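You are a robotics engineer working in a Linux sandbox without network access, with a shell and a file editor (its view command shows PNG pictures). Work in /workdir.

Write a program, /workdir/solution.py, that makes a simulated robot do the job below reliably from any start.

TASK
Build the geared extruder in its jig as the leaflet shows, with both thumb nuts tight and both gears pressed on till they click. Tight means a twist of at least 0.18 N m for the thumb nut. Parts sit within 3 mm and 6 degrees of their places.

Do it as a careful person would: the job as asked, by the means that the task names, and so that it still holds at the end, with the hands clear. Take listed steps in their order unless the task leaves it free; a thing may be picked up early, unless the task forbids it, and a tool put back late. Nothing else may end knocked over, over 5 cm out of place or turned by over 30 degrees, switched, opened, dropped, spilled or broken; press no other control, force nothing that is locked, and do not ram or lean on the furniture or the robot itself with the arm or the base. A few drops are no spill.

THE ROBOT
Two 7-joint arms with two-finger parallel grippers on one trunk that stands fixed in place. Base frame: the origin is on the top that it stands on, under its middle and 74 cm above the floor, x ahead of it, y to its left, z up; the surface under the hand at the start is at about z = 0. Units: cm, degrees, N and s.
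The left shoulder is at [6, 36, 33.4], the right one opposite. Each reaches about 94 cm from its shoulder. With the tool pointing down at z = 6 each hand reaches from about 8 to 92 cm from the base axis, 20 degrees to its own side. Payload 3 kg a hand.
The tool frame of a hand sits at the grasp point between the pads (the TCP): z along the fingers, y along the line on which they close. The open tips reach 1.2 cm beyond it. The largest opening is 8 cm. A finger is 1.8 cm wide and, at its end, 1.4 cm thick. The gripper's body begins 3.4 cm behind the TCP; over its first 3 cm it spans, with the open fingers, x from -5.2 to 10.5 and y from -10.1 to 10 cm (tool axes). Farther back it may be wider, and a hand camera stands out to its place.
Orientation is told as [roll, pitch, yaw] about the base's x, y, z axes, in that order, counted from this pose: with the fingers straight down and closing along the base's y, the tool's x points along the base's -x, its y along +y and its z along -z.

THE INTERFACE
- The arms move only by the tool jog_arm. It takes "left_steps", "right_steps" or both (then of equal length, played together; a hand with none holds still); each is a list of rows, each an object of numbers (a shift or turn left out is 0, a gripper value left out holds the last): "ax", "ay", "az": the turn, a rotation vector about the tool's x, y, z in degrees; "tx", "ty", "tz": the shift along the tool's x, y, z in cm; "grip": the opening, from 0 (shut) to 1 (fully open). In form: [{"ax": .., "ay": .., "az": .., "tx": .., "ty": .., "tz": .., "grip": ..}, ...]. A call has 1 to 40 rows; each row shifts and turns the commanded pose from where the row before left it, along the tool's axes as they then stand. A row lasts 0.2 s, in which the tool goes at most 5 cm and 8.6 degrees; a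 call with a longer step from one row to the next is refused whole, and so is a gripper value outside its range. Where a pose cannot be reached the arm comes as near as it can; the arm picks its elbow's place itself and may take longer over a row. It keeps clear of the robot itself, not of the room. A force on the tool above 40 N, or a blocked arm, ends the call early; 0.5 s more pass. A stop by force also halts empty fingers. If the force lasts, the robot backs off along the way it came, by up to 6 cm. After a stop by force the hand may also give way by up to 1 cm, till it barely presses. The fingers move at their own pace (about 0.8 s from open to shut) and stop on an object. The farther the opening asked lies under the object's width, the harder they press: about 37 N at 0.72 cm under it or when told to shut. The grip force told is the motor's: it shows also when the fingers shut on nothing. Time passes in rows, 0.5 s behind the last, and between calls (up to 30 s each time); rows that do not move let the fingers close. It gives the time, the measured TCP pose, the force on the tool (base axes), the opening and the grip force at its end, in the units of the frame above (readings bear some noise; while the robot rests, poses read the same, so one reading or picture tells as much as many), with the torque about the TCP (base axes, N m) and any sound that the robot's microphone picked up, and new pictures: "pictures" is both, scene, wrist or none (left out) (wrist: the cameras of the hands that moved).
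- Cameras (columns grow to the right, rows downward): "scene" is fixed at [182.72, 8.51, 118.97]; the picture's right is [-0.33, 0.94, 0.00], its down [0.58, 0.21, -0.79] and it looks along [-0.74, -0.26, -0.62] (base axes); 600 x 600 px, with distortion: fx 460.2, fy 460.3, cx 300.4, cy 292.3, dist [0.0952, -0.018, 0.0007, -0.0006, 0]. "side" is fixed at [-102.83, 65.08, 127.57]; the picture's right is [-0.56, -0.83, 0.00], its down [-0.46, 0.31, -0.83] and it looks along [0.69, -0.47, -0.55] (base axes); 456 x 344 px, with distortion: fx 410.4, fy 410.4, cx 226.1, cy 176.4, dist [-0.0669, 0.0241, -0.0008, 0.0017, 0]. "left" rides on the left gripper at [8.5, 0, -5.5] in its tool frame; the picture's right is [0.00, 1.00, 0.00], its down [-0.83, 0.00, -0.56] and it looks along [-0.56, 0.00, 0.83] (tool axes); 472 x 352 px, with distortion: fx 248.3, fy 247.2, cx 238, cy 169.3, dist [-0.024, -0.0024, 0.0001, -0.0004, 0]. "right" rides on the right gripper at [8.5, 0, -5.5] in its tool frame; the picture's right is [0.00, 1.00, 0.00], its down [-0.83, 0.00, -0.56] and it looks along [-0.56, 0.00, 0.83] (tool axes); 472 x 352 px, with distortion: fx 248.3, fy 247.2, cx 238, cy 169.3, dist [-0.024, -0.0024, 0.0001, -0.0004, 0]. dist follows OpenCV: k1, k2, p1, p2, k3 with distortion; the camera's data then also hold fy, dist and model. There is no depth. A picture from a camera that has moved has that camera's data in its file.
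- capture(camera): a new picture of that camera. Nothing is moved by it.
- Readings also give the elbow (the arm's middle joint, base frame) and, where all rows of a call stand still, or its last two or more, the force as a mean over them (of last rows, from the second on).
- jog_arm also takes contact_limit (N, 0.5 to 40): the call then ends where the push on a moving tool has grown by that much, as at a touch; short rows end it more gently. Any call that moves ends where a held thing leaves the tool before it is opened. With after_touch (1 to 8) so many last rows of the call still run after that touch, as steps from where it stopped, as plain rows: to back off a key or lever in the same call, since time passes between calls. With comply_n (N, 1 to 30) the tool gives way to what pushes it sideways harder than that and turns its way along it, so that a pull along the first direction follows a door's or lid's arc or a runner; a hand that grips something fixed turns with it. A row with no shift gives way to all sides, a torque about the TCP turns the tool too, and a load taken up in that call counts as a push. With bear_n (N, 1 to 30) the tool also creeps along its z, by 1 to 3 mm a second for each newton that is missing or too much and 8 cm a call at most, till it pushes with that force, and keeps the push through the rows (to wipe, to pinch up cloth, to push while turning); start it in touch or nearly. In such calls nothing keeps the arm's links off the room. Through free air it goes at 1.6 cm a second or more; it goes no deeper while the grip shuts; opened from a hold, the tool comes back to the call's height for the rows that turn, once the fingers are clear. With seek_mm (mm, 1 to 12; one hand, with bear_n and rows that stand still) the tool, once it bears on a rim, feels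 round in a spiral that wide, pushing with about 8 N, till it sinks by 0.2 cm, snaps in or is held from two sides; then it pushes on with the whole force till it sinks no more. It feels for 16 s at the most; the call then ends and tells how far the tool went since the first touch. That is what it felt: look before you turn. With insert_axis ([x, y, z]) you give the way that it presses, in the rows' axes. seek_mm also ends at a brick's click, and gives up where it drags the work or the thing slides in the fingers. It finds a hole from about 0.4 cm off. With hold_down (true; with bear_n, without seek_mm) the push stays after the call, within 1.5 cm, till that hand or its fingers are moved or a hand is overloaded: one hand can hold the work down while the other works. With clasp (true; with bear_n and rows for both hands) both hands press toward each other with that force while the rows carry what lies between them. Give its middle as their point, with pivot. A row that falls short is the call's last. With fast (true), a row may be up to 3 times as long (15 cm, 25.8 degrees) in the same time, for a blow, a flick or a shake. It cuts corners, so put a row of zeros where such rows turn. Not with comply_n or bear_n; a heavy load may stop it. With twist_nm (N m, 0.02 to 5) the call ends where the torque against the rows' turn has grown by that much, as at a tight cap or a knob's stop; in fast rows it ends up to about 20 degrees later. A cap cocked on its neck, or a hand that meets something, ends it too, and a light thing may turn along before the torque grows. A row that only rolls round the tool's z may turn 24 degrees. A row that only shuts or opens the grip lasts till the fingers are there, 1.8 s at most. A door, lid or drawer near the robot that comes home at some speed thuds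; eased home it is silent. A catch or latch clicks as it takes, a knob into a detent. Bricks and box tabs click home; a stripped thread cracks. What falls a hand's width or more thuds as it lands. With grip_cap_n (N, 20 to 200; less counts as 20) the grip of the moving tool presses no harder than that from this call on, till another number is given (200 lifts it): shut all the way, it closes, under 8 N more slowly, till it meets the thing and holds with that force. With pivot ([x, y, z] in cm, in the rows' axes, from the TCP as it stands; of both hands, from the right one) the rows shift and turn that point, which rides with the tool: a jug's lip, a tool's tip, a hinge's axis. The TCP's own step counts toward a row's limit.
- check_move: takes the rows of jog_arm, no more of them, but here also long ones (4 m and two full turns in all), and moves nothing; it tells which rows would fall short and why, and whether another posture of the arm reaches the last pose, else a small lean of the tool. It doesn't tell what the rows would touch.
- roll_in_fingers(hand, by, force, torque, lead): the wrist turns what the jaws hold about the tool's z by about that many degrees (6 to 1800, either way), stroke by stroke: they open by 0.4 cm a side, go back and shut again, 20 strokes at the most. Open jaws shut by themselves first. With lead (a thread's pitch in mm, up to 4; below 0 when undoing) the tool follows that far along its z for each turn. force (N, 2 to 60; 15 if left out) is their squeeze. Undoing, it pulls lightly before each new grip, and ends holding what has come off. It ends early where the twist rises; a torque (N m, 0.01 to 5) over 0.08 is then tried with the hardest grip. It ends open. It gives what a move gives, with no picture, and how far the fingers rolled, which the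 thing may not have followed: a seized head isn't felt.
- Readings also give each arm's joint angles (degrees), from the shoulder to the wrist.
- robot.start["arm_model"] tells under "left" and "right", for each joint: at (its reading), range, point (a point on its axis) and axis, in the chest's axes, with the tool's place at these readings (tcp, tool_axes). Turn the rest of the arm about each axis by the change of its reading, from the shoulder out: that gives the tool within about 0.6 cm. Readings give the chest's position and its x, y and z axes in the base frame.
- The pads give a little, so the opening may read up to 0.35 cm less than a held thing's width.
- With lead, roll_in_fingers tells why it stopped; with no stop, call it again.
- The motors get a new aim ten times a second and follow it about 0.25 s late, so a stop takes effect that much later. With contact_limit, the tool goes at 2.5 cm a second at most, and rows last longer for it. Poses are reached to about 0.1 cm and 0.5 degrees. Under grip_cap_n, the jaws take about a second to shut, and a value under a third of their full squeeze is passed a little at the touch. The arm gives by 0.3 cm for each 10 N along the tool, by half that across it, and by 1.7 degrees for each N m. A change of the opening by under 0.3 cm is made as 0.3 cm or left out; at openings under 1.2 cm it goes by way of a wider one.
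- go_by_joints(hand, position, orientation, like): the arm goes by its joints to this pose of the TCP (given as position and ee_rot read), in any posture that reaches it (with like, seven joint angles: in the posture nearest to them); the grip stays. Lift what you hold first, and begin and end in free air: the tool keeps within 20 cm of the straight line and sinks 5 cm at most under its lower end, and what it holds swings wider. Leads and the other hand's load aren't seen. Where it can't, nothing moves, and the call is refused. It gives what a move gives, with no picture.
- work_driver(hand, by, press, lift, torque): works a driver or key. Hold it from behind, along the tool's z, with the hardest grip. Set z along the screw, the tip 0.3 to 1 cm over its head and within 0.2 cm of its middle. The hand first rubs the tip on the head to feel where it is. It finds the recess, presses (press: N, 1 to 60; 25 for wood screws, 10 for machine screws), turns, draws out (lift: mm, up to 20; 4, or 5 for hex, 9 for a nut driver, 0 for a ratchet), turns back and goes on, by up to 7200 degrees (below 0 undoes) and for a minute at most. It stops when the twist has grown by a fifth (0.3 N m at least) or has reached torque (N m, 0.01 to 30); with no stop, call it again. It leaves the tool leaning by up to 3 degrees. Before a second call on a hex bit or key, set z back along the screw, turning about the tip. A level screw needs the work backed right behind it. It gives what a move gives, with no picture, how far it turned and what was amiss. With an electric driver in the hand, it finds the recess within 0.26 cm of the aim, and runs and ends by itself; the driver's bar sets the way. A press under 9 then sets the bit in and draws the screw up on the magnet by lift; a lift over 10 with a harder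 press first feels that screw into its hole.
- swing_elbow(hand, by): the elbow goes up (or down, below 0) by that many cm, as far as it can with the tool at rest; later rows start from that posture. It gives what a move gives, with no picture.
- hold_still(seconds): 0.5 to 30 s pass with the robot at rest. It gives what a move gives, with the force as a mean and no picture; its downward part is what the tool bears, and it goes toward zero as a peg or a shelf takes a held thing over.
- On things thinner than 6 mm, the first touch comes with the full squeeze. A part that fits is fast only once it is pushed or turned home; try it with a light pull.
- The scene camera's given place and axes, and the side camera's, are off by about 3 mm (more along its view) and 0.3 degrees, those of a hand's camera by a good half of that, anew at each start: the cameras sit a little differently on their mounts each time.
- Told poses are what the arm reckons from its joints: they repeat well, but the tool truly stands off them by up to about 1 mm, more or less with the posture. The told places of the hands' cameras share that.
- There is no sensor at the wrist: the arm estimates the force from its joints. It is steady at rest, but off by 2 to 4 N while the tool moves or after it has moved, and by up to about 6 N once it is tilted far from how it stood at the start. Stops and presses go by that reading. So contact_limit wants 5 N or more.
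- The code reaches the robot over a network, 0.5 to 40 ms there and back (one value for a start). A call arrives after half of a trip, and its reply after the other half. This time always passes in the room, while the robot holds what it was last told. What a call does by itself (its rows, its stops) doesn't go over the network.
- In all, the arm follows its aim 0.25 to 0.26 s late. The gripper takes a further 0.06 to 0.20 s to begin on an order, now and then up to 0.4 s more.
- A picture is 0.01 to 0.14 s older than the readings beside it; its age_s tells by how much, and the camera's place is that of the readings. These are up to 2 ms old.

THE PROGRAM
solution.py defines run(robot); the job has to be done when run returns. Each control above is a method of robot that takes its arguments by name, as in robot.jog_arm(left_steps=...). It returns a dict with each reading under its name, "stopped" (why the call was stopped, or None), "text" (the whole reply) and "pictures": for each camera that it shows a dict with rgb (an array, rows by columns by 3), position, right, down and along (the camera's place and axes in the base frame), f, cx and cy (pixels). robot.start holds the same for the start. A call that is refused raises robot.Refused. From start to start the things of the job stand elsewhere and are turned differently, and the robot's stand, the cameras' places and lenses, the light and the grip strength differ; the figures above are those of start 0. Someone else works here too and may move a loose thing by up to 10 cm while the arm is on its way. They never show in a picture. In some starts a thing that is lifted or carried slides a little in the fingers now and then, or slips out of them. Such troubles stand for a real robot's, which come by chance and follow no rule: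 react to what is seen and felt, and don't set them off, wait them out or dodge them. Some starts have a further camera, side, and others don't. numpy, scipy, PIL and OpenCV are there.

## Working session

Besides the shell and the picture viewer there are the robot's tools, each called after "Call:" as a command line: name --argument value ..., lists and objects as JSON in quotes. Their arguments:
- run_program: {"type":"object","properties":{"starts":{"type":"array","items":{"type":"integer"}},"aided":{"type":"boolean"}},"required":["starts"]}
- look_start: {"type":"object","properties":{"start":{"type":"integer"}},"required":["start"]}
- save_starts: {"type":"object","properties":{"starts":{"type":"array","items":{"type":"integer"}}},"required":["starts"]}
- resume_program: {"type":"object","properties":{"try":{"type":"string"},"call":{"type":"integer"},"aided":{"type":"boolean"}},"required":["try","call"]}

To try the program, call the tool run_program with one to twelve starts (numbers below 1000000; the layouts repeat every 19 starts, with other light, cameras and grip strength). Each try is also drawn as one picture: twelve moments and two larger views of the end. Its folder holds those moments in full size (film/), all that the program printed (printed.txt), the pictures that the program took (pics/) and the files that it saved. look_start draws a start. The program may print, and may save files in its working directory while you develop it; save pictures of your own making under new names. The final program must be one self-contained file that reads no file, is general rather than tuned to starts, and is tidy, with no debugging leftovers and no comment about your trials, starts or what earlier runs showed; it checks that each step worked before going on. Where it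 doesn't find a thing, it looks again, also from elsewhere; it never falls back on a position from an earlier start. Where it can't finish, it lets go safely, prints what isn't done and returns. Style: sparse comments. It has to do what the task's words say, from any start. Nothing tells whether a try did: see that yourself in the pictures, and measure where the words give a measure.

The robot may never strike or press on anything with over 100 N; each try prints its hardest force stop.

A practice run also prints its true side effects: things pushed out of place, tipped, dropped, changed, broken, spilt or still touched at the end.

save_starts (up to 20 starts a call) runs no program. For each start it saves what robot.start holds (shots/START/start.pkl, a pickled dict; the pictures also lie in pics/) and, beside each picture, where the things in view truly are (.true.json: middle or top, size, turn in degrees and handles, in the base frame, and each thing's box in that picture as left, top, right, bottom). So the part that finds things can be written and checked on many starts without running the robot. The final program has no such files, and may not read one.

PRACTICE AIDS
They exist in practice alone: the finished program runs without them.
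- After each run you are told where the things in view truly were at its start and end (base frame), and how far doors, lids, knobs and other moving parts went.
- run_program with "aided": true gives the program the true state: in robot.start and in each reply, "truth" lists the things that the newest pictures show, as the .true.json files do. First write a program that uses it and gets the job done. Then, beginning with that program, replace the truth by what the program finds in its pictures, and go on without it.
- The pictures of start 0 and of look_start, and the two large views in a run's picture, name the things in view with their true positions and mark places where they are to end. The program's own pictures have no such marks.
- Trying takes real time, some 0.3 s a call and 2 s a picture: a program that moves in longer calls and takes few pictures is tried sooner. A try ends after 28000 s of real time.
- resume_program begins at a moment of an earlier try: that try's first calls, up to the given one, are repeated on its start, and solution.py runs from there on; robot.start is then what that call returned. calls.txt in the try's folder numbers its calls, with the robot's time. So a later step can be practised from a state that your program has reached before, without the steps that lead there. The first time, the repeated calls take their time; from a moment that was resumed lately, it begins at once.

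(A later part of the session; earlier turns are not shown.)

Call:
run_program --starts '[38,42,45,46,47,49,51,40,48,52,53,61]' --aided true

```text
start 38: the program ran to its end; ended at 1445 s after 565 calls; force stops 0; side effects: none; picture: runs/032_start38/film.png
truly, at the start (base frame, cm): extruder motor middle [72.5, 13.0, 4.0], turned -129.0 degrees; sealed bearing middle [75.7, -3.0, 2.0], turned 180.0 degrees; drive shaft middle [64.2, -3.0, 3.4], turned 180.0 degrees; idler arm middle [73.0, -14.5, 1.8], turned 103.0 degrees; sealed bearing middle [70.2, -3.0, 2.0], turned 180.0 degrees; idler spring middle [77.8, 6.7, 1.4], turned -98.0 degrees; filament guide middle [38.6, -1.7, 1.8], turned -112.0 degrees; cover plate middle [47.7, -9.0, 2.1], turned -180.0 degrees; thumb nut middle [14.9, 1.4, 1.6], turned 125.0 degrees; thumb nut middle [22.8, -0.8, 1.6], turned 141.0 degrees; small gear middle [15.5, -12.4, 1.9], turned 83.0 degrees; large gear middle [29.5, -10.7, 1.9], turned -111.0 degrees; extruder leaflet middle [47.5, -30.2, 13.3], turned 180.0 degrees; extruder frame middle [47.7, 6.0, 3.6], turned -180.0 degrees; extruder kit board middle [47.7, -1.5, 1.0], turned -180.0 degrees
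truly, at the end (base frame, cm): extruder motor middle [51.0, 6.1, 4.5], turned -91.0 degrees; sealed bearing middle [44.4, 6.0, 4.2], turned 103.0 degrees; drive shaft middle [46.5, 6.0, 5.5], turned -106.0 degrees; idler arm middle [44.1, 6.7, 4.0], turned 179.0 degrees; sealed bearing middle [46.5, 6.0, 3.4], turned -128.0 degrees; idler spring middle [42.1, 8.0, 3.6], turned 0.0 degrees; filament guide middle [46.0, 8.8, 4.0], turned 180.0 degrees; cover plate middle [47.8, 6.0, 5.5], turned 180.0 degrees; thumb nut middle [54.4, 6.0, 6.6], turned 139.0 degrees; thumb nut middle [41.3, 6.0, 6.6], turned -170.0 degrees; small gear middle [51.0, 6.1, 7.0], turned 23.0 degrees; large gear middle [46.5, 6.0, 7.0], turned 159.0 degrees; extruder leaflet middle [47.5, -30.2, 13.3], turned 180.0 degrees
The extruder is built.
built 12

start 42: the program ran to its end; ended at 2084 s after 662 calls; force stops 0; side effects: none; picture: runs/032_start42/film.png
truly, at the start (base frame, cm): extruder motor middle [59.5, -10.0, 4.0], turned 158.0 degrees; sealed bearing middle [75.7, -3.0, 2.0], turned -180.0 degrees; drive shaft middle [64.2, -3.0, 3.4], turned -180.0 degrees; idler arm middle [78.0, -15.2, 1.8], turned -130.0 degrees; sealed bearing middle [70.2, -3.0, 2.0], turned -180.0 degrees; idler spring middle [65.9, -11.0, 1.4], turned -15.0 degrees; filament guide middle [85.1, 0.3, 1.0], turned -64.0 degrees; cover plate middle [47.7, -9.0, 2.1], turned -180.0 degrees; thumb nut middle [32.1, 13.3, 1.6], turned 163.0 degrees; thumb nut middle [42.9, -14.6, 1.6], turned -97.0 degrees; small gear middle [19.8, -14.9, 1.9], turned -129.0 degrees; large gear middle [44.3, 14.9, 1.9], turned 16.0 degrees; extruder leaflet middle [44.4, -29.8, 13.3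], turned -179.0 degrees; extruder frame middle [47.7, 6.0, 3.6], turned -180.0 degrees; extruder kit board middle [47.7, -1.5, 1.0], turned -180.0 degrees
truly, at the end (base frame, cm): extruder motor middle [50.9, 6.0, 4.5], turned -90.0 degrees; sealed bearing middle [44.5, 6.0, 4.2], turned 104.0 degrees; drive shaft middle [46.5, 6.0, 5.5], turned -3.0 degrees; idler arm middle [44.2, 6.8, 4.0], turned 178.0 degrees; sealed bearing middle [46.5, 5.9, 3.4], turned -114.0 degrees; idler spring middle [42.1, 8.1, 3.6], turned 0.0 degrees; filament guide middle [31.7, -7.1, 1.5], turned -120.0 degrees; cover plate middle [47.7, -9.0, 2.1], turned -180.0 degrees; thumb nut middle [32.1, 13.3, 1.6], turned 163.0 degrees; thumb nut middle [42.9, -14.6, 1.6], turned -97.0 degrees; small gear middle [19.8, -14.9, 1.9], turned -129.0 degrees; large gear middle [44.3, 14.9, 1.9], turned 16.0 degrees; extruder leaflet middle [44.2, -30.7, 13.3], turned -178.0 degrees
drive shaft: it slipped out of the fingers
drive shaft: it does not go in
filament guide: it slipped out of the fingers
Stopped: the filament guide could not be built in.
Not done: the filament guide is not built in; the cover plate is not built in; the first thumb nut is not built in; the second thumb nut is not built in; the small gear is not built in; the large gear is not built in.
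built 6

start 45: the program ran to its end; ended at 1541 s after 571 calls; force stops 0; side effects: none; picture: runs/032_start45/film.png
truly, at the start (base frame, cm): extruder motor middle [84.6, -7.0, 3.6], turned 152.0 degrees; sealed bearing middle [75.7, -3.0, 2.0], turned -180.0 degrees; drive shaft middle [64.2, -3.0, 3.4], turned -180.0 degrees; idler arm middle [63.2, -9.7, 1.8], turned -167.0 degrees; sealed bearing middle [70.2, -3.0, 2.0], turned -180.0 degrees; idler spring middle [43.6, 0.1, 1.4], turned -131.0 degrees; filament guide middle [55.4, 13.6, 1.8], turned 105.0 degrees; cover plate middle [47.7, -9.0, 2.1], turned -180.0 degrees; thumb nut middle [58.3, -6.4, 1.6], turned 103.0 degrees; thumb nut middle [35.8, 1.2, 1.6], turned -91.0 degrees; small gear middle [35.8, -17.0, 1.9], turned -175.0 degrees; large gear middle [17.8, 12.5, 1.9], turned 15.0 degrees; extruder leaflet middle [45.7, -31.0, 13.3], turned -180.0 degrees; extruder kit board middle [47.7, -1.5, 1.0], turned -180.0 degrees; extruder frame middle [47.7, 6.0, 3.6], turned -180.0 degrees
truly, at the end (base frame, cm): extruder motor middle [51.0, 5.9, 4.5], turned 0.0 degrees; sealed bearing middle [44.4, 5.9, 4.2], turned 106.0 degrees; drive shaft middle [46.4, 5.9, 5.5], turned 81.0 degrees; idler arm middle [44.1, 6.6, 4.0], turned 179.0 degrees; sealed bearing middle [46.4, 6.0, 3.4], turned 114.0 degrees; idler spring middle [42.2, 7.9, 3.6], turned 0.0 degrees; filament guide middle [45.9, 8.7, 4.0], turned -180.0 degrees; cover plate middle [47.7, 5.9, 5.5], turned -180.0 degrees; thumb nut middle [54.3, 5.9, 6.6], turned 171.0 degrees; thumb nut middle [41.2, 5.9, 6.6], turned -3.0 degrees; small gear middle [51.0, 5.9, 7.0], turned -67.0 degrees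; large gear middle [46.4, 5.9, 7.0], turned 113.0 degrees; extruder leaflet middle [45.7, -31.0, 13.3], turned -180.0 degrees
drive shaft: it slipped out of the fingers
The extruder is built.
built 12

start 46: the program ran to its end; ended at 1442 s after 537 calls; force stops 0; side effects: none; picture: runs/032_start46/film.png
truly, at the start (base frame, cm): extruder motor middle [78.6, 11.4, 4.0], turned 132.0 degrees; sealed bearing middle [75.7, -3.0, 2.0], turned 180.0 degrees; drive shaft middle [64.2, -3.0, 3.4], turned 180.0 degrees; idler arm middle [85.2, -4.9, 1.0], turned 3.0 degrees; sealed bearing middle [70.2, -3.0, 2.0], turned 180.0 degrees; idler spring middle [45.8, 11.0, 1.4], turned 175.0 degrees; filament guide middle [54.7, -3.8, 1.8], turned -39.0 degrees; cover plate middle [47.7, -9.0, 2.1], turned -180.0 degrees; thumb nut middle [37.2, -13.2, 1.6], turned 0.0 degrees; thumb nut middle [38.4, -2.1, 1.6], turned -145.0 degrees; small gear middle [39.1, 13.8, 1.9], turned 11.0 degrees; large gear middle [17.1, 2.8, 1.9], turned 166.0 degrees; extruder leaflet middle [46.3, -31.0, 13.3], turned 179.0 degrees; extruder frame middle [47.7, 6.0, 3.6], turned -180.0 degrees; extruder kit board middle [47.7, -1.5, 1.0], turned -180.0 degrees
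truly, at the end (base frame, cm): extruder motor middle [50.9, 6.1, 4.5], turned 180.0 degrees; sealed bearing middle [44.4, 6.1, 4.2], turned 110.0 degrees; drive shaft middle [46.4, 6.1, 5.5], turned -98.0 degrees; idler arm middle [44.0, 6.9, 4.0], turned 180.0 degrees; sealed bearing middle [46.3, 6.1, 3.4], turned -120.0 degrees; idler spring middle [42.2, 8.0, 3.6], turned 180.0 degrees; filament guide middle [45.9, 8.9, 4.0], turned 180.0 degrees; cover plate middle [47.7, 6.2, 5.5], turned -180.0 degrees; thumb nut middle [54.3, 6.1, 6.6], turned -109.0 degrees; thumb nut middle [41.2, 6.1, 6.6], turned -117.0 degrees; small gear middle [50.9, 6.1, 7.0], turned -99.0 degrees; large gear middle [46.4, 6.1, 7.0], turned 47.0 degrees; extruder leaflet middle [46.3, -31.0, 13.3], turned 179.0 degrees
The extruder is built.
built 12

start 47: the program ran to its end; ended at 1901 s after 670 calls; force stops 0; side effects: none; picture: runs/032_start47/film.png
truly, at the start (base frame, cm): extruder motor middle [57.3, -2.7, 4.0], turned 100.0 degrees; sealed bearing middle [75.7, -3.0, 2.0], turned -180.0 degrees; drive shaft middle [64.2, -3.0, 3.4], turned -180.0 degrees; idler arm middle [85.0, -7.1, 1.0], turned -162.0 degrees; sealed bearing middle [70.2, -3.0, 2.0], turned -180.0 degrees; idler spring middle [76.5, 0.5, 1.4], turned 163.0 degrees; filament guide middle [80.3, 8.5, 1.8], turned 59.0 degrees; cover plate middle [47.7, -9.0, 2.1], turned -180.0 degrees; thumb nut middle [35.3, -8.7, 1.6], turned 169.0 degrees; thumb nut middle [37.9, -1.2, 1.6], turned -80.0 degrees; small gear middle [43.7, 13.6, 1.9], turned 4.0 degrees; large gear middle [16.6, 11.2, 1.9], turned -84.0 degrees; extruder leaflet middle [44.9, -31.0, 13.3], turned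 -180.0 degrees; extruder kit board middle [47.7, -1.5, 1.0], turned -180.0 degrees; extruder frame middle [47.7, 6.0, 3.6], turned -180.0 degrees
truly, at the end (base frame, cm): extruder motor middle [50.8, 5.8, 4.5], turned 180.0 degrees; sealed bearing middle [44.3, 5.9, 4.2], turned 112.0 degrees; drive shaft middle [46.3, 5.8, 5.5], turned -105.0 degrees; idler arm middle [44.0, 6.7, 4.0], turned 180.0 degrees; sealed bearing middle [46.3, 5.8, 3.4], turned -117.0 degrees; idler spring middle [42.0, 7.8, 3.6], turned -180.0 degrees; filament guide middle [45.9, 8.6, 4.0], turned -180.0 degrees; cover plate middle [47.7, 5.9, 5.5], turned 180.0 degrees; thumb nut middle [54.3, 5.9, 6.6], turned -140.0 degrees; thumb nut middle [41.2, 5.9, 6.6], turned -20.0 degrees; small gear middle [43.7, 13.6, 1.9], turned 4.0 degrees; large gear middle [16.6, 11.1, 1.9], turned -84.0 degrees; extruder leaflet middle [44.9, -31.0, 13.3], turned -180.0 degrees
shaft bearing: it slipped out of the fingers
Stopped: the filament guide could not be built in.
Not done: the filament guide is not built in; the small gear is not built in; the large gear is not built in.
built 9

start 49: the program ran to its end; ended at 1384 s after 518 calls; force stops 0; side effects: none; picture: runs/032_start49/film.png
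truly, at the start (base frame, cm): extruder motor middle [69.3, 12.9, 4.0], turned 147.0 degrees; sealed bearing middle [75.7, -3.0, 2.0], turned -180.0 degrees; drive shaft middle [64.2, -3.0, 3.4], turned -180.0 degrees; idler arm middle [57.4, 12.8, 1.8], turned -119.0 degrees; sealed bearing middle [70.2, -3.0, 2.0], turned -180.0 degrees; idler spring middle [83.3, -1.3, 0.6], turned 91.0 degrees; filament guide middle [52.2, -2.2, 1.8], turned -104.0 degrees; cover plate middle [47.7, -9.0, 2.1], turned -180.0 degrees; thumb nut middle [28.0, -4.4, 1.6], turned 76.0 degrees; small gear middle [22.7, 1.1, 1.9], turned 70.0 degrees; large gear middle [14.1, 2.9, 1.9], turned -81.0 degrees; extruder leaflet middle [47.3, -30.4, 13.3], turned -178.0 degrees; extruder kit board middle [47.7, -1.5, 1.0], turned -180.0 degrees; extruder frame middle [47.7, 6.0, 3.6], turned -180.0 degrees
truly, at the end (base frame, cm): extruder motor middle [50.9, 6.0, 4.5], turned 180.0 degrees; drive shaft middle [46.4, 6.1, 5.5], turned -105.0 degrees; idler arm middle [44.1, 6.8, 4.0], turned 178.0 degrees; idler spring middle [42.1, 8.1, 3.6], turned -180.0 degrees; filament guide middle [45.9, 8.8, 4.0], turned -180.0 degrees; cover plate middle [47.7, 6.0, 5.5], turned 180.0 degrees; thumb nut middle [54.3, 6.0, 6.6], turned 109.0 degrees; thumb nut middle [41.2, 6.0, 6.6], turned -31.0 degrees; small gear middle [50.9, 6.1, 7.0], turned 155.0 degrees; large gear middle [46.4, 6.1, 7.0], turned 40.0 degrees; extruder leaflet middle [47.3, -30.4, 13.3], turned -178.0 degrees
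The extruder is built.
built 12

start 51: the program ran to its end; ended at 1538 s after 563 calls; force stops 0; side effects: none; picture: runs/032_start51/film.png
truly, at the start (base frame, cm): extruder motor middle [55.3, 13.9, 4.0], turned 1.0 degrees; sealed bearing middle [70.7, -3.0, 2.0], turned -180.0 degrees; drive shaft middle [59.2, -3.0, 3.4], turned -180.0 degrees; idler arm middle [76.1, 13.4, 1.8], turned -131.0 degrees; sealed bearing middle [65.2, -3.0, 2.0], turned -180.0 degrees; idler spring middle [79.8, 5.3, 0.9], turned -177.0 degrees; filament guide middle [66.1, -7.0, 1.8], turned 10.0 degrees; cover plate middle [42.7, -9.0, 2.1], turned -180.0 degrees; thumb nut middle [47.8, -3.0, 1.6], turned 166.0 degrees; thumb nut middle [27.3, 14.8, 1.6], turned 162.0 degrees; small gear middle [18.7, -15.8, 1.9], turned -104.0 degrees; large gear middle [10.0, 7.5, 1.9], turned -107.0 degrees; extruder kit board middle [42.7, -1.5, 1.0], turned -180.0 degrees; extruder leaflet middle [42.1, -31.1, 13.3], turned -178.0 degrees; extruder frame middle [42.7, 6.0, 3.6], turned -180.0 degrees
truly, at the end (base frame, cm): extruder motor middle [45.9, 6.1, 4.5], turned 89.0 degrees; sealed bearing middle [39.4, 6.1, 4.2], turned -108.0 degrees; drive shaft middle [41.4, 6.1, 5.5], turned -92.0 degrees; idler arm middle [39.1, 6.9, 4.0], turned 178.0 degrees; sealed bearing middle [41.4, 6.1, 3.4], turned -80.0 degrees; idler spring middle [37.2, 8.2, 3.6], turned 0.0 degrees; filament guide middle [40.9, 8.8, 4.0], turned 180.0 degrees; cover plate middle [42.7, 6.1, 5.5], turned 180.0 degrees; thumb nut middle [49.3, 6.1, 6.6], turned -137.0 degrees; thumb nut middle [36.2, 6.1, 6.6], turned -159.0 degrees; small gear middle [45.9, 6.1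, 7.0], turned -1.0 degrees; large gear middle [41.4, 6.1, 7.0], turned 90.0 degrees; extruder leaflet middle [42.1, -31.1, 13.3], turned -178.0 degrees
large gear: the arm did not get there (None)
The extruder is built.
built 12

start 40: the program ran to its end; ended at 1392 s after 532 calls; force stops 0; side effects: none; picture: runs/032_start40/film.png
truly, at the start (base frame, cm): extruder motor middle [60.6, -10.5, 4.0], turned -153.0 degrees; sealed bearing middle [75.7, -3.0, 2.0], turned -180.0 degrees; drive shaft middle [64.2, -3.0, 3.4], turned -180.0 degrees; idler arm middle [80.8, 3.1, 1.8], turned 154.0 degrees; sealed bearing middle [70.2, -3.0, 2.0], turned -180.0 degrees; idler spring middle [52.8, 13.0, 1.4], turned -93.0 degrees; filament guide middle [76.0, -11.9, 1.8], turned -158.0 degrees; cover plate middle [47.7, -9.0, 2.1], turned -180.0 degrees; thumb nut middle [42.8, -16.2, 1.6], turned -103.0 degrees; thumb nut middle [19.8, 11.5, 1.6], turned -120.0 degrees; small gear middle [20.1, 6.1, 1.9], turned -83.0 degrees; large gear middle [31.7, -5.6, 1.9], turned 44.0 degrees; extruder leaflet middle [47.7, -29.5, 13.3], turned -180.0 degrees; extruder frame middle [47.7, 6.0, 3.6], turned -180.0 degrees; extruder kit board middle [47.7, -1.5, 1.0], turned -180.0 degrees
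truly, at the end (base frame, cm): extruder motor middle [51.0, 6.0, 4.5], turned -90.0 degrees; sealed bearing middle [44.5, 6.0, 4.2], turned 117.0 degrees; drive shaft middle [46.5, 6.0, 5.5], turned -96.0 degrees; idler arm middle [44.2, 6.8, 4.0], turned 178.0 degrees; sealed bearing middle [46.4, 6.0, 3.4], turned -120.0 degrees; idler spring middle [42.2, 8.1, 3.6], turned 0.0 degrees; filament guide middle [46.0, 8.8, 4.0], turned -180.0 degrees; cover plate middle [47.8, 6.0, 5.5], turned -180.0 degrees; thumb nut middle [54.4, 6.0, 6.6], turned 140.0 degrees; thumb nut middle [41.3, 6.0, 6.6], turned -108.0 degrees; small gear middle [51.0, 6.0, 7.0], turned 156.0 degrees; large gear middle [46.5, 6.0, 7.0], turned -45.0 degrees; extruder leaflet middle [47.7, -29.5, 13.3], turned -180.0 degrees
The extruder is built.
built 12

start 48: the program ran to its end; ended at 1762 s after 655 calls; force stops 1, the hardest at 40 N; side effects: none; picture: runs/032_start48/film.png
truly, at the start (base frame, cm): extruder motor middle [75.9, -14.3, 4.0], turned 154.0 degrees; sealed bearing middle [75.7, -3.0, 2.0], turned -180.0 degrees; drive shaft middle [64.2, -3.0, 3.4], turned -180.0 degrees; idler arm middle [56.4, -1.2, 1.8], turned 104.0 degrees; sealed bearing middle [70.2, -3.0, 2.0], turned -180.0 degrees; idler spring middle [80.1, -4.7, 1.4], turned 162.0 degrees; filament guide middle [59.9, 7.4, 1.8], turned -95.0 degrees; cover plate middle [47.7, -9.0, 2.1], turned -180.0 degrees; thumb nut middle [16.7, -0.7, 1.6], turned -67.0 degrees; thumb nut middle [14.4, -11.6, 1.6], turned -63.0 degrees; small gear middle [15.5, 10.6, 1.9], turned -167.0 degrees; large gear middle [27.7, 9.5, 1.9], turned 71.0 degrees; extruder leaflet middle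 [50.1, -30.5, 13.3], turned 180.0 degrees; extruder frame middle [47.7, 6.0, 3.6], turned -180.0 degrees; extruder kit board middle [47.7, -1.5, 1.0], turned -180.0 degrees
truly, at the end (base frame, cm): extruder motor middle [51.0, 6.0, 4.5], turned 90.0 degrees; sealed bearing middle [44.5, 5.9, 4.2], turned 143.0 degrees; drive shaft middle [46.5, 6.0, 5.5], turned 105.0 degrees; idler arm middle [44.2, 6.7, 4.0], turned 177.0 degrees; sealed bearing middle [46.5, 5.9, 3.4], turned 117.0 degrees; filament guide middle [46.0, 8.7, 4.0], turned 180.0 degrees; cover plate middle [47.8, 5.9, 5.5], turned 180.0 degrees; thumb nut middle [41.3, 6.0, 6.6], turned -21.0 degrees; thumb nut middle [54.4, 6.0, 6.6], turned -16.0 degrees; small gear middle [51.0, 6.0, 7.0], turned 66.0 degrees; large gear middle [46.5, 6.0, 7.0], turned -37.0 degrees; extruder leaflet middle [50.1, -30.5, 13.3], turned 180.0 degrees
The extruder is built.
built 12

start 52: the program ran to its end; ended at 1443 s after 525 calls; force stops 0; side effects: none; picture: runs/032_start52/film.png
truly, at the start (base frame, cm): extruder motor middle [67.9, -15.3, 4.0], turned -88.0 degrees; sealed bearing middle [75.7, -3.0, 2.0], turned 180.0 degrees; drive shaft middle [64.2, -3.0, 3.4], turned 180.0 degrees; idler arm middle [62.2, -10.7, 1.8], turned 90.0 degrees; sealed bearing middle [70.2, -3.0, 2.0], turned 180.0 degrees; idler spring middle [78.9, 2.7, 1.4], turned -83.0 degrees; filament guide middle [55.2, -14.9, 1.8], turned -91.0 degrees; cover plate middle [47.7, -9.0, 2.1], turned -180.0 degrees; thumb nut middle [44.4, -15.4, 1.6], turned 123.0 degrees; thumb nut middle [43.0, 12.9, 1.6], turned -27.0 degrees; small gear middle [26.8, 7.8, 1.9], turned 158.0 degrees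; large gear middle [17.4, 13.6, 1.9], turned -151.0 degrees; extruder leaflet middle [45.0, -30.9, 13.3], turned 180.0 degrees; extruder frame middle [47.7, 6.0, 3.6], turned -180.0 degrees; extruder kit board middle [47.7, -1.5, 1.0], turned -180.0 degrees
truly, at the end (base frame, cm): extruder motor middle [50.9, 6.0, 4.5], turned 0.0 degrees; sealed bearing middle [44.5, 6.0, 4.2], turned 101.0 degrees; drive shaft middle [46.4, 6.0, 5.5], turned -104.0 degrees; idler arm middle [44.1, 6.8, 4.0], turned 178.0 degrees; sealed bearing middle [46.4, 6.0, 3.4], turned -126.0 degrees; idler spring middle [42.1, 7.9, 3.6], turned 0.0 degrees; filament guide middle [45.9, 8.7, 4.0], turned -180.0 degrees; cover plate middle [47.7, 6.0, 5.5], turned 180.0 degrees; thumb nut middle [54.3, 6.0, 6.6], turned 4.0 degrees; thumb nut middle [41.2, 6.0, 6.6], turned 32.0 degrees; small gear middle [50.9, 5.9, 7.0], turned -126.0 degrees; large gear middle [46.4, 6.0, 7.0], turned 88.0 degrees; extruder leaflet middle [45.0, -30.9, 13.3], turned 180.0 degrees
The extruder is built.
built 12

start 53: the program ran to its end; ended at 1509 s after 561 calls; force stops 0; side effects: none; picture: runs/032_start53/film.png
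truly, at the start (base frame, cm): extruder motor middle [40.7, -1.3, 4.0], turned -176.0 degrees; sealed bearing middle [75.7, -3.0, 2.0], turned 180.0 degrees; drive shaft middle [64.2, -3.0, 3.4], turned 180.0 degrees; idler arm middle [73.1, 10.1, 2.0], turned -32.0 degrees; sealed bearing middle [70.2, -3.0, 2.0], turned 180.0 degrees; idler spring middle [65.5, 7.0, 1.4], turned -72.0 degrees; filament guide middle [66.0, -7.8, 1.8], turned 56.0 degrees; cover plate middle [47.7, -9.0, 2.1], turned -180.0 degrees; thumb nut middle [20.4, -15.3, 1.6], turned -149.0 degrees; thumb nut middle [56.6, 12.9, 1.6], turned -156.0 degrees; small gear middle [49.0, -15.0, 1.9], turned 93.0 degrees; large gear middle [20.3, -6.1, 1.9], turned 170.0 degrees; extruder leaflet middle [45.2, -31.1, 13.3], turned 178.0 degrees; extruder frame middle [47.7, 6.0, 3.6], turned -180.0 degrees; extruder kit board middle [47.7, -1.5, 1.0], turned -180.0 degrees
truly, at the end (base frame, cm): extruder motor middle [51.0, 5.9, 4.5], turned -90.0 degrees; sealed bearing middle [44.3, 6.0, 4.2], turned 107.0 degrees; drive shaft middle [46.6, 5.9, 5.5], turned -105.0 degrees; idler arm middle [44.0, 6.7, 4.0], turned -178.0 degrees; sealed bearing middle [46.5, 5.9, 3.4], turned -102.0 degrees; idler spring middle [42.1, 8.0, 3.6], turned -179.0 degrees; filament guide middle [46.0, 8.8, 4.0], turned 180.0 degrees; cover plate middle [47.8, 6.0, 5.5], turned 180.0 degrees; thumb nut middle [54.4, 5.9, 6.6], turned -45.0 degrees; thumb nut middle [41.3, 6.0, 6.6], turned -104.0 degrees; small gear middle [51.0, 5.9, 7.0], turned -163.0 degrees; large gear middle [46.6, 5.9, 7.0], turned -69.0 degrees; extruder leaflet middle [45.2, -31.1, 13.3], turned 178.0 degrees
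cover plate: it slipped out of the fingers
cover plate: it is no longer where it was
The extruder is built.
built 12

start 61: the program ran to its end; ended at 1338 s after 514 calls; force stops 0; side effects: none; picture: runs/032_start61/film.png
truly, at the start (base frame, cm): extruder motor middle [59.5, -10.0, 4.0], turned 158.0 degrees; sealed bearing middle [75.7, -3.0, 2.0], turned 180.0 degrees; drive shaft middle [64.2, -3.0, 3.4], turned 180.0 degrees; idler arm middle [78.0, -15.2, 1.8], turned -130.0 degrees; sealed bearing middle [70.2, -3.0, 2.0], turned 180.0 degrees; idler spring middle [65.9, -11.0, 1.4], turned -15.0 degrees; filament guide middle [85.1, 0.2, 1.0], turned -64.0 degrees; cover plate middle [47.7, -9.0, 2.1], turned -180.0 degrees; thumb nut middle [32.1, 13.3, 1.6], turned 163.0 degrees; thumb nut middle [42.9, -14.6, 1.6], turned -97.0 degrees; small gear middle [19.8, -14.9, 1.9], turned -129.0 degrees; large gear middle [44.3, 14.9, 1.9], turned 16.0 degrees; extruder leaflet middle [44.4, -30.3, 13.3], turned 180.0 degrees; extruder frame middle [47.7, 6.0, 3.6], turned -180.0 degrees; extruder kit board middle [47.7, -1.5, 1.0], turned -180.0 degrees; blue network lead middle [93.0, 12.8, 0.3]
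truly, at the end (base frame, cm): extruder motor middle [51.0, 6.0, 4.5], turned -90.0 degrees; sealed bearing middle [44.5, 6.0, 4.2], turned 107.0 degrees; drive shaft middle [46.4, 6.0, 5.5], turned -105.0 degrees; idler arm middle [44.2, 6.7, 4.0], turned 178.0 degrees; idler spring middle [42.1, 7.9, 3.6], turned 0.0 degrees; filament guide middle [46.0, 8.7, 4.0], turned 180.0 degrees; cover plate middle [47.8, 6.0, 5.5], turned 180.0 degrees; thumb nut middle [41.3, 6.0, 6.6], turned -164.0 degrees; thumb nut middle [54.4, 6.0, 6.6], turned 157.0 degrees; small gear middle [51.0, 6.0, 7.0], turned 0.0 degrees; large gear middle [46.4, 6.0, 7.0], turned 90.0 degrees; extruder leaflet middle [44.3, -30.7, 13.3], turned -180.0 degrees
The extruder is built.
built 12
```

```bash
cd /workdir; grep -n "STEP\|PRINT" runs/032_start47/log.txt | cut -c1-100; grep "guide\|MISFIT" runs/032_start47/log.txt | tail -24 | cut -c1-200
```

```text
15:[22 40] === STEP 0 motor real 139
32:[46 117] === STEP 1 shaft bearing real 275
40:[57 145] PRINT shaft bearing: it slipped out of the fingers
66:[97 246] === STEP 2 drive shaft real 540
81:[120 302] === STEP 3 idler arm real 642
109:[172 435] === STEP 4 idler bearing real 812
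134:[209 530] === STEP 5 idler arm real 993
138:[213 539] === STEP 6 spring real 1012
153:[237 601] === STEP 7 filament guide real 1106
168:[260 663] === STEP 8 cover plate real 1228
191:[294 758] === STEP 9 first thumb nut real 1404
221:[373 981] === STEP 10 second thumb nut real 2034
250:[449 1200] === STEP 11 filament guide real 2718
388:[669 1895] PRINT Stopped: the filament guide could not be built in.
389:[670 1901] PRINT Not done: the filament guide is not built in; the small gear is not built in; t
390:[670 1901] PRINT built 9
[585 1618] >> right_guide
[596 1670] examine filament guide 0.51 [45.86 7.94 3.23] yaw -0.2 tilt 25.9 | true [45.9 8.9 3.8] yaw -180.0 tilt 26 err [-0.05 -0.06 0.1]
[596 1670] MISFIT [0.24 -0.1 25.88] kit [-1.74 2.1 2.43] yaw -0.4 tilt 25.9
[596 1670] >> right_guide
[607 1701] examine filament guide 0.58 [45.87 7.92 3.23] yaw 0.3 tilt 26.5 | true [45.9 8.9 3.8] yaw -180.0 tilt 26 err [-0.04 -0.08 0.09]
[607 1701] MISFIT [0.24 -0.11 26.53] kit [-1.73 2.09 2.43] yaw 0.2 tilt 26.5
[607 1701] >> right_guide
[618 1734] examine filament guide 0.51 [45.81 7.92 3.21] yaw -1.0 tilt 26.7 | true [45.9 8.9 3.8] yaw -180.0 tilt 26 err [-0.09 -0.07 0.08]
[618 1734] MISFIT [0.24 -0.12 26.7] kit [-1.78 2.09 2.41] yaw -1.2 tilt 26.7
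[618 1734] >> right_guide
[629 1768] examine filament guide 0.51 [45.76 7.88 3.27] yaw -1.2 tilt 26.9 | true [45.8 8.9 3.8] yaw -180.0 tilt 27 err [-0.03 -0.11 0.13]
[629 1768] MISFIT [0.2 -0.07 26.92] kit [-1.81 2.06 2.48] yaw -1.3 tilt 26.9
[629 1768] >> right_guide
[640 1801] examine filament guide 0.52 [45.82 7.92 3.22] yaw -0.9 tilt 27.3 | true [45.9 8.9 3.8] yaw -180.0 tilt 27 err [-0.08 -0.06 0.07]
[640 1801] MISFIT [0.26 -0.13 27.33] kit [-1.74 2.1 2.42] yaw -1.1 tilt 27.3
[640 1801] >> right_guide
[651 1836] examine filament guide 0.52 [45.82 7.9 3.24] yaw -0.6 tilt 26.7 | true [45.9 8.9 3.8] yaw -180.0 tilt 27 err [-0.08 -0.09 0.1]
[651 1836] MISFIT [0.23 -0.1 26.76] kit [-1.76 2.08 2.44] yaw -0.7 tilt 26.7
[651 1836] >> right_guide
[662 1868] examine filament guide 0.52 [45.84 7.88 3.27] yaw -1.0 tilt 26.7 | true [45.9 8.9 3.8] yaw -180.0 tilt 26 err [-0.05 -0.11 0.13]
[662 1868] MISFIT [0.22 -0.07 26.69] kit [-1.74 2.06 2.47] yaw -1.1 tilt 26.7
[662 1868] >> right_guide
[669 1895] PRINT Stopped: the filament guide could not be built in.
[670 1901] PRINT Not done: the filament guide is not built in; the small gear is not built in; the large gear is not built in.
```

```bash
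cd /workdir && grep -n "STEP\|PRINT" runs/032_start42/log.txt | cut -c1-100; awk '/STEP 7/,0' runs/032_start42/log.txt | grep -v "settle\|>>\|track" | head -40 | cut -c1-190
```

```text
15:[22 39] === STEP 0 motor real 158
33:[46 120] === STEP 1 shaft bearing real 278
56:[82 206] === STEP 2 drive shaft real 441
65:[95 233] PRINT drive shaft: it slipped out of the fingers
86:[124 288] PRINT drive shaft: it does not go in
107:[155 349] === STEP 3 idler arm real 681
124:[189 429] === STEP 4 idler bearing real 777
148:[226 518] === STEP 5 idler arm real 948
152:[230 528] === STEP 6 spring real 964
175:[263 615] === STEP 7 filament guide real 1127
186:[277 668] PRINT filament guide: it slipped out of the fingers
404:[661 2078] PRINT Stopped: the filament guide could not be built in.
405:[662 2084] PRINT Not done: the filament guide is not built in; the cover plate is not built in; 
406:[662 2084] PRINT built 6
[263 615] === STEP 7 filament guide real 1127
[263 615] plan 5.96 right gap 2.8 yaw -151 lean 30 tips [0. 0.16 1.08] via [33.69 -6.52 0.8] yaw 0.0 tilt 0.0
[268 638] examine filament guide 0.60 [85.54 0.5 0.05] yaw 116.1 tilt 0.0 | true [85.1 0.3 1.0] yaw -64.0 tilt 0 err [-0.02 -0.03 0.05]
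[268 638] plan 5.46 right gap 2.8 yaw -154 lean 45 tips [0. -0.42 0.98] via [33.69 -6.52 0.8] yaw 0.0 tilt 0.0
[273 656] {'n something up to 7 N': ''} p [85.14 0.34 1.89] F [3.9 -0.8 4.2] Tz 0.34 gap 2.77
[276 660] load gap 1.33 score 0.64 change [0.01 -0.02 0.] [-0. -0.02 0.02] | true [85.1 0.3 4.0] yaw -64.0 tilt 0 err [-0.06 -0.04 0.08]
[277 668] STOP:stopped in row 32 (right hand): the held thing left the tool; the commanded pose is now the measured one p [39.0 -3.57 8.66] F [2.1 -0.9 -0.2] Tz -0.2 gap 0.0
[277 668] PRINT filament guide: it slipped out of the fingers
[280 673] plan 0.56 right gap 2.8 yaw 101 lean 11 direct
[284 680] examine filament guide 0.05 [39.35 -0.81 7.76] yaw -179.2 tilt 25.5 | true [32.2 -2.5 1.5] yaw -104.0 tilt 90 err [7.16 0.79 6.94]
[288 694] spot filament guide 0.67 [31.06 -2.36 1.71] yaw 143.0 tilt 90.0
[292 703] examine filament guide 0.04 [30.59 -3.46 1.05] yaw -80.9 tilt 33.8 | true [32.2 -8.6 1.5] yaw -103.0 tilt 90 err [-1.56 4.79 0.61]
[292 703] spot filament guide 0.00 None
[300 724] spot filament guide 0.70 [32.75 -10.03 0.9] yaw -33.0 tilt 84.4
[304 733] examine filament guide 0.79 [32.73 -9.58 1.55] yaw -33.6 tilt 90.0 | true [32.2 -8.6 1.5] yaw -103.0 tilt 90 err [-0.02 -0. 0.05]
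[304 733] plan 108.75 right gap 3.5 yaw 146 lean 0 tips [-0.65 0.55 1.25] via [31.18 -8. 1.5] yaw -90.0 tilt 90.0
[312 773] load gap 2.02 score 0.75 change [-0.03 -0.02 -0.] [-0. -0. -0.02] | true [32.2 -8.6 4.5] yaw -15.0 tilt 90 err [0.02 0.01 0.02]
[314 778] load gap 2.02 score 0.74 change [-0.02 -0. -0.] [0. 0. -0.06] | true [31.6 -7.0 3.5] yaw 135.0 tilt 90 err [0.02 0.03 0.05]
[316 783] TOUCH p [31.65 -6.81 2.09] F [1.0 0.1 1.2] Tz -0.02 gap 2.02
[319 788] plan 108.59 right gap 3.5 yaw 90 lean 0 tips [-0.65 0.55 1.25] via [31.18 -8. 1.5] yaw -90.0 tilt 90.0
[323 814] examine filament guide 0.76 [31.15 -8.05 1.5] yaw -89.4 tilt 90.0 | true [31.7 -7.0 1.5] yaw -120.0 tilt 90 err [-0.05 -0.05 -0.]
[323 814] plan 108.58 right gap 3.5 yaw 91 lean 0 tips [-0.65 0.55 1.25] via [31.18 -8. 1.5] yaw -90.0 tilt 90.0
[331 850] load gap 2.02 score 0.78 change [-0.02 -0.02 -0.] [0. 0. -0.09] | true [31.6 -7.0 4.5] yaw -173.0 tilt 90 err [0.03 0.06 -0.03]
[333 853] load gap 2.02 score 0.78 change [-0.02 -0. -0.] [0. 0. -0.06] | true [31.7 -7.1 3.5] yaw -7.0 tilt 90 err [0.03 0.09 0.01]
[335 858] TOUCH p [31.72 -6.82 2.07] F [1.5 -0.3 1.0] Tz -0.02 gap 2.02
[338 863] plan 108.59 right gap 3.5 yaw 90 lean 0 tips [-0.65 0.55 1.25] via [31.18 -8. 1.5] yaw -90.0 tilt 90.0
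[342 890] examine filament guide 0.75 [31.18 -8.15 1.52] yaw -89.8 tilt 90.0 | true [31.7 -7.1 1.5] yaw -120.0 tilt 90 err [-0.01 -0.04 0.02]
[342 890] plan 108.59 right gap 3.5 yaw 90 lean 0 tips [-0.65 0.55 1.25] via [31.18 -8. 1.5] yaw -90.0 tilt 90.0
[350 926] load gap 2.02 score 0.73 change [-0.03 -0.03 -0.] [-0.01 -0. 0.06] | true [31.7 -7.1 4.6] yaw 179.0 tilt 90 err [0.01 0.01 -0.01]
[352 929] load gap 2.02 score 0.74 change [-0.01 -0. -0.] [-0.01 -0. 0.08] | true [31.7 -7.1 3.4] yaw 154.0 tilt 89 err [0.04 0.09 0.03]
[354 933] TOUCH p [31.69 -6.8 2.06] F [2.3 -0.7 2.3] Tz -0.05 gap 2.02
[357 938] plan 108.57 right gap 3.5 yaw 90 lean 0 tips [-0.65 0.55 1.25] via [31.18 -8. 1.5] yaw -90.0 tilt 90.0
[361 965] examine filament guide 0.77 [31.14 -8.07 1.52] yaw -89.8 tilt 90.0 | true [31.7 -7.1 1.5] yaw -120.0 tilt 90 err [-0.05 0.03 0.02]
[361 965] plan 108.58 right gap 3.5 yaw 90 lean 0 tips [-0.65 0.55 1.25] via [31.18 -8. 1.5] yaw -90.0 tilt 90.0
[369 999] load gap 2.02 score 0.76 change [-0.04 -0.02 -0.15] [-0.02 3.66 0.05] | true [31.7 -7.0 4.6] yaw -72.0 tilt 90 err [-0.08 -0.01 0.03]
[371 1002] load gap 2.02 score 0.75 change [0. -0. 0.] [-0. 0. 0.02] | true [31.7 -7.1 3.4] yaw 95.0 tilt 87 err [0.03 0.05 0.1]
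[373 1006] TOUCH p [31.67 -6.8 2.12] F [1.1 -0.4 1.8] Tz 0.08 gap 2.02
[376 1012] plan 108.58 right gap 3.5 yaw 90 lean 0 tips [-0.65 0.55 1.25] via [31.18 -8. 1.5] yaw -90.0 tilt 90.0
[380 1038] examine filament guide 0.75 [31.13 -8.01 1.51] yaw -89.9 tilt 90.0 | true [31.7 -7.0 1.5] yaw -120.0 tilt 90 err [-0.06 -0.01 0.01]
[380 1038] plan 108.58 right gap 3.5 yaw 90 lean 0 tips [-0.65 0.55 1.25] via [31.18 -8. 1.5] yaw -90.0 tilt 90.0
```

```bash
cd /workdir && sed -n '153,275p' runs/032_start47/log.txt | grep -v "settle\|track frame\|plan" | cut -c1-175; sed -n '376,388p' runs/032_start47/log.txt | cut -c1-170
```

```text
[237 601] === STEP 7 filament guide real 1106
[241 618] examine filament guide 0.77 [79.79 8.68 0.81] yaw -121.3 tilt 0.0 | true [80.3 8.5 1.8] yaw 59.0 tilt 0 err [-0.07 -0.09 0.01]
[243 630] track filament guide 0.72 moved [-0.03 0.02 0.] -0.3
[249 639] load gap 1.27 score 0.68 change [0.01 0.01 0.] [0. -0.01 0.02] | true [80.3 8.5 4.7] yaw 59.0 tilt 0 err [-0.08 -0.1 0.05]
[251 646] load gap 1.27 score 0.67 change [0.02 0. 0.] [0. -0.01 0.02] | true [45.9 8.8 6.5] yaw -180.0 tilt 1 err [0.01 -0.02 0.11]
[253 651] inserted None at [0.02 0.01 0.2] yaw 0.1 tilt 0.3
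[260 663] examine filament guide 0.63 [45.87 8.24 3.04] yaw 0.4 tilt 0.0 | true [45.9 8.9 4.0] yaw -179.0 tilt 0 err [-0.03 -0.15 0.04]
[260 663] MISFIT [0.02 0.04 0.31] kit [-1.8 2.23 2.24] yaw 0.3 tilt 0.0
[260 663] === STEP 8 cover plate real 1228
[264 679] examine cover plate 0.44 [47.64 -9.07 1.84] yaw 0.1 tilt 0.0 | true [47.7 -9.0 2.1] yaw -180.0 tilt 0 err [-0.06 -0.07 0.04]
[266 688] track cover plate 0.47 moved [-0.04 0.01 -0.] -0.1
[272 700] load gap 4.31 score 0.55 change [-0. 0.01 0.] [0. 0.04 -0.13] | true [47.8 -8.9 5.1] yaw -180.0 tilt 0 err [-0.12 -0.09 0.04]
[274 706] load gap 4.28 score 0.52 change [-0. -0. 0.42] [0. -2.74 -0.08] | true [47.8 6.0 9.7] yaw -180.0 tilt 3 err [-0.06 -0.03 0.06]
[276 719] TOUCH p [48.33 6.05 6.7] F [-1.0 -2.6 -0.1] Tz 0.27 gap 4.28
[276 719] inserted None at [0.06 0.03 0.23] yaw -0.3 tilt 0.3
[283 732] examine cover plate 0.44 [47.8 6.02 5.4] yaw -0.3 tilt 0.0 | true [47.8 6.1 5.7] yaw 180.0 tilt 1 err [-0. -0.08 0.]
[283 732] MISFIT [0.14 0.2 0.36] kit [0.14 0.02 4.6] yaw -0.4 tilt 0.0
[283 732] >> press
[288 748] {'bear_n': 1} p [48.24 6.0 7.21] F [0.7 -1.9 0.9] Tz 0.21 gap 2.51
[294 758] examine cover plate 0.43 [47.81 6.01 5.44] yaw -0.4 tilt 0.0 | true [47.8 6.1 5.7] yaw 180.0 tilt 1 err [0.01 -0.09 0.04]
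[294 758] MISFIT [0.13 0.24 0.47] kit [0.13 0.01 4.64] yaw -0.5 tilt 0.0
[294 758] === STEP 9 first thumb nut real 1404
[299 776] examine thumb nut 0.78 [37.86 -1.26 0.84] yaw -12.0 tilt 0.0 | true [37.9 -1.2 1.6] yaw -80.0 tilt 0 err [-0.04 -0.06 -0.01]
[301 783] track thumb nut 0.82 moved [-0.01 -0.03 -0.] 0.0
[307 793] load gap 2.45 score 0.60 change [-0.06 -0.01 -0.] [-0. -0.01 -0.] | true [37.9 -1.2 4.5] yaw -79.0 tilt 0 err [-0.06 -0.05 0.02]
[309 796] load gap 2.45 score 0.51 change [-0. 0.01 -0.] [-0. -0.01 -0.] | true [41.2 6.1 9.2] yaw -113.0 tilt 0 err [0. -0.06 -0.01]
[311 801] TOUCH p [41.09 5.96 7.95] F [-0.4 -1.1 0.1] Tz 0.07 gap 2.45
[312 818] {'bear_n': 9 'seek_mm': 2} {' since the first touch': [0.05 0.03 -0.04]} p [41.14 5.99 7.9] F [4.7 -9.5 7.0] Tz 0.03 gap 2.33
[313 819] {'bear_n': 1} p [41.14 6.07 7.91] F [6.7 -6.3 1.1] Tz -0.02 gap 2.33
[313 819] >> caught
[314 822] TOUCH p [41.14 6.06 7.9] F [2.2 -4.3 1.2] Tz -0.05 gap 2.33
[315 825] TOUCH p [41.14 5.98 7.9] F [1.4 -0.9 0.3] Tz 0.01 gap 2.33
[316 826] inserted None at [0.03 -0.01 0.58] yaw -5.9 tilt 0.4
[324 842] examine thumb nut 0.45 [41.11 5.93 6.42] yaw -126.7 tilt 0.0 | true [41.2 6.0 7.1] yaw 135.0 tilt 0 err [-0.09 -0.07 0.07]
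[324 842] MISFIT [0.03 0.62 0.] kit [-6.5 -0.01 5.62] yaw -126.9 tilt 0.0
[324 842] >> tighten
[338 885] {'twist_nm': 0.25} STOP:stopped in row 3 (right hand): the torque grew by the amount asked; the commanded pose is now the measured one p [41.14 5.92 7.88] F [-0.7 -0
[364 965] {'twist_nm': 0.25} STOP:stopped in row 6 (right hand): the torque grew by the amount asked; the commanded pose is now the measured one p [41.18 5.84 7.41] F [0.4 -2.
[366 969] {'twist_nm': 0.4} STOP:stopped in row 6 (right hand): the torque grew by the amount asked; the commanded pose is now the measured one p [41.09 5.99 7.32] F [-1.3 -0.
[373 981] examine thumb nut 0.55 [41.06 5.92 5.9] yaw -114.7 tilt 0.0 | true [41.1 6.0 6.6] yaw -20.0 tilt 0 err [-0.04 -0.08 0.05]
[373 981] MISFIT [0.04 0.1 0.] kit [-6.49 -0.01 5.1] yaw -114.9 tilt 0.0
[373 981] === STEP 10 second thumb nut real 2034
[377 994] examine thumb nut 0.77 [35.22 -8.72 0.81] yaw 0.0 tilt 0.0 | true [35.3 -8.7 1.6] yaw 169.0 tilt 0 err [-0.08 -0.02 -0.04]
[379 999] track thumb nut 0.81 moved [0.03 0.03 0.] 0.0
[385 1008] load gap 2.48 score 0.61 change [0.12 -0.01 0.] [-0. -0.02 -0.] | true [35.3 -8.7 4.5] yaw 169.0 tilt 0 err [-0.1 -0.13 0.07]
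[387 1013] load gap 2.48 score 0.59 change [0.02 0. 0.] [0. 0.01 0.] | true [54.4 6.0 9.1] yaw 138.0 tilt 0 err [-0.16 -0.12 0.14]
[389 1018] TOUCH p [54.18 6.04 7.9] F [-0.6 -0.2 -0.5] Tz -0.01 gap 2.48
[390 1035] {'bear_n': 9 'seek_mm': 2} {' since the first touch': [0.0 -0.06 -0.03]} p [54.18 5.97 7.89] F [1.8 -1.1 -0.5] Tz -0.03 gap 2.45
[391 1037] {'bear_n': 1} p [54.18 5.97 7.89] F [1.1 -1.5 1.2] Tz 0.0 gap 2.45
[391 1037] >> caught
[392 1039] TOUCH p [54.17 5.99 7.89] F [0.3 -0.2 1.3] Tz 0.0 gap 2.45
[393 1042] TOUCH p [54.18 5.97 7.89] F [-2.3 -1.5 2.5] Tz 0.04 gap 2.45
[394 1043] inserted None at [-0.03 -0.1 0.7] yaw 1.6 tilt 0.4
[402 1058] examine thumb nut 0.62 [54.17 5.92 6.39] yaw -150.6 tilt 0.0 | true [54.2 6.0 7.1] yaw 17.0 tilt 0 err [-0.03 -0.08 0.04]
[402 1058] MISFIT [0.01 0.59 0.] kit [6.62 -0. 5.59] yaw -150.7 tilt 0.0
[402 1058] >> tighten
[440 1180] {'twist_nm': 0.25} STOP:stopped in row 6 (right hand): the torque grew by the amount asked; the commanded pose is now the measured one p [54.22 5.91 7.31] F [-1.4 0
[442 1188] {'twist_nm': 0.4} STOP:stopped in row 16 (right hand): the torque grew by the amount asked; the commanded pose is now the measured one p [54.17 5.91 7.4] F [-0.7 -3
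[449 1200] examine thumb nut 0.75 [54.22 5.9 5.82] yaw 5.0 tilt 0.0 | true [54.3 6.0 6.6] yaw -140.0 tilt 0 err [-0.08 -0.1 -0.03]
[449 1200] MISFIT [0.01 0.02 0.] kit [6.61 -0.01 5.02] yaw 4.9 tilt 0.0
[449 1200] === STEP 11 filament guide real 2718
[453 1211] examine filament guide 0.49 [45.86 8.03 3.23] yaw -1.7 tilt 26.3 | true [45.9 9.0 3.8] yaw 180.0 tilt 26 err [-0.02 -0.07 0.1]
[453 1211] MISFIT [0.23 -0.1 26.36] kit [-1.75 2.08 2.43] yaw -1.5 tilt 26.3
[453 1211] >> right_guide
[458 1231] TOUCH p [46.01 6.07 4.97] F [-0.8 -1.6 0.5] Tz 0.06 gap 8.0
[464 1242] examine filament guide 0.59 [45.89 7.97 3.21] yaw 0.7 tilt 26.0 | true [45.9 9.0 3.8] yaw -180.0 tilt 26 err [-0.03 -0.13 0.08]
[464 1242] MISFIT [0.25 -0.12 25.97] kit [-1.72 2.1 2.41] yaw 0.6 tilt 26.0
[464 1242] >> right_guide
[469 1262] TOUCH p [46.06 6.06 4.91] F [-0.1 -0.3 0.1] Tz -0.05 gap 8.0
[475 1274] examine filament guide 0.52 [45.84 7.94 3.24] yaw -1.0 tilt 27.3 | true [45.9 9.0 3.8] yaw 180.0 tilt 27 err [-0.06 -0.15 0.09]
[475 1274] MISFIT [0.22 -0.1 27.35] kit [-1.77 2.06 2.44] yaw -1.1 tilt 27.3
[475 1274] >> right_guide
[480 1293] TOUCH p [46.09 6.02 5.08] F [0.7 -1.8 -0.3] Tz -0.14 gap 8.0
[486 1306] examine filament guide 0.51 [45.79 7.93 3.26] yaw -0.5 tilt 26.9 | true [45.8 9.0 3.8] yaw -180.0 tilt 27 err [-0.01 -0.16 0.12]
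[486 1306] MISFIT [0.22 -0.08 26.92] kit [-1.82 2.07 2.46] yaw -0.6 tilt 26.9
[486 1306] >> right_guide
[651 1836] examine filament guide 0.52 [45.82 7.9 3.24] yaw -0.6 tilt 26.7 | true [45.9 8.9 3.8] yaw -180.0 tilt 27 err [-0.08 -0.09 0.1]
[651 1836] MISFIT [0.23 -0.1 26.76] kit [-1.76 2.08 2.44] yaw -0.7 tilt 26.7
[651 1836] >> right_guide
[654 1850] settle [-5 4 -1 3]
[655 1853] settle [-1 3 -1 4]
[656 1857] TOUCH p [45.97 5.98 4.95] F [0.6 1.1 1.1] Tz -0.09 gap 8.0
[662 1868] track frame 0.40 moved [0.01 0. 0.] -0.0
[662 1868] examine filament guide 0.52 [45.84 7.88 3.27] yaw -1.0 tilt 26.7 | true [45.9 8.9 3.8] yaw -180.0 tilt 26 err [-0.05 -0.11 0.13]
[662 1868] MISFIT [0.22 -0.07 26.69] kit [-1.74 2.06 2.47] yaw -1.1 tilt 26.7
[662 1868] >> right_guide
[665 1885] settle [-2 0 3 2]
[666 1888] settle [-2 -4 3 3]
[669 1895] PRINT Stopped: the filament guide could not be built in.
```

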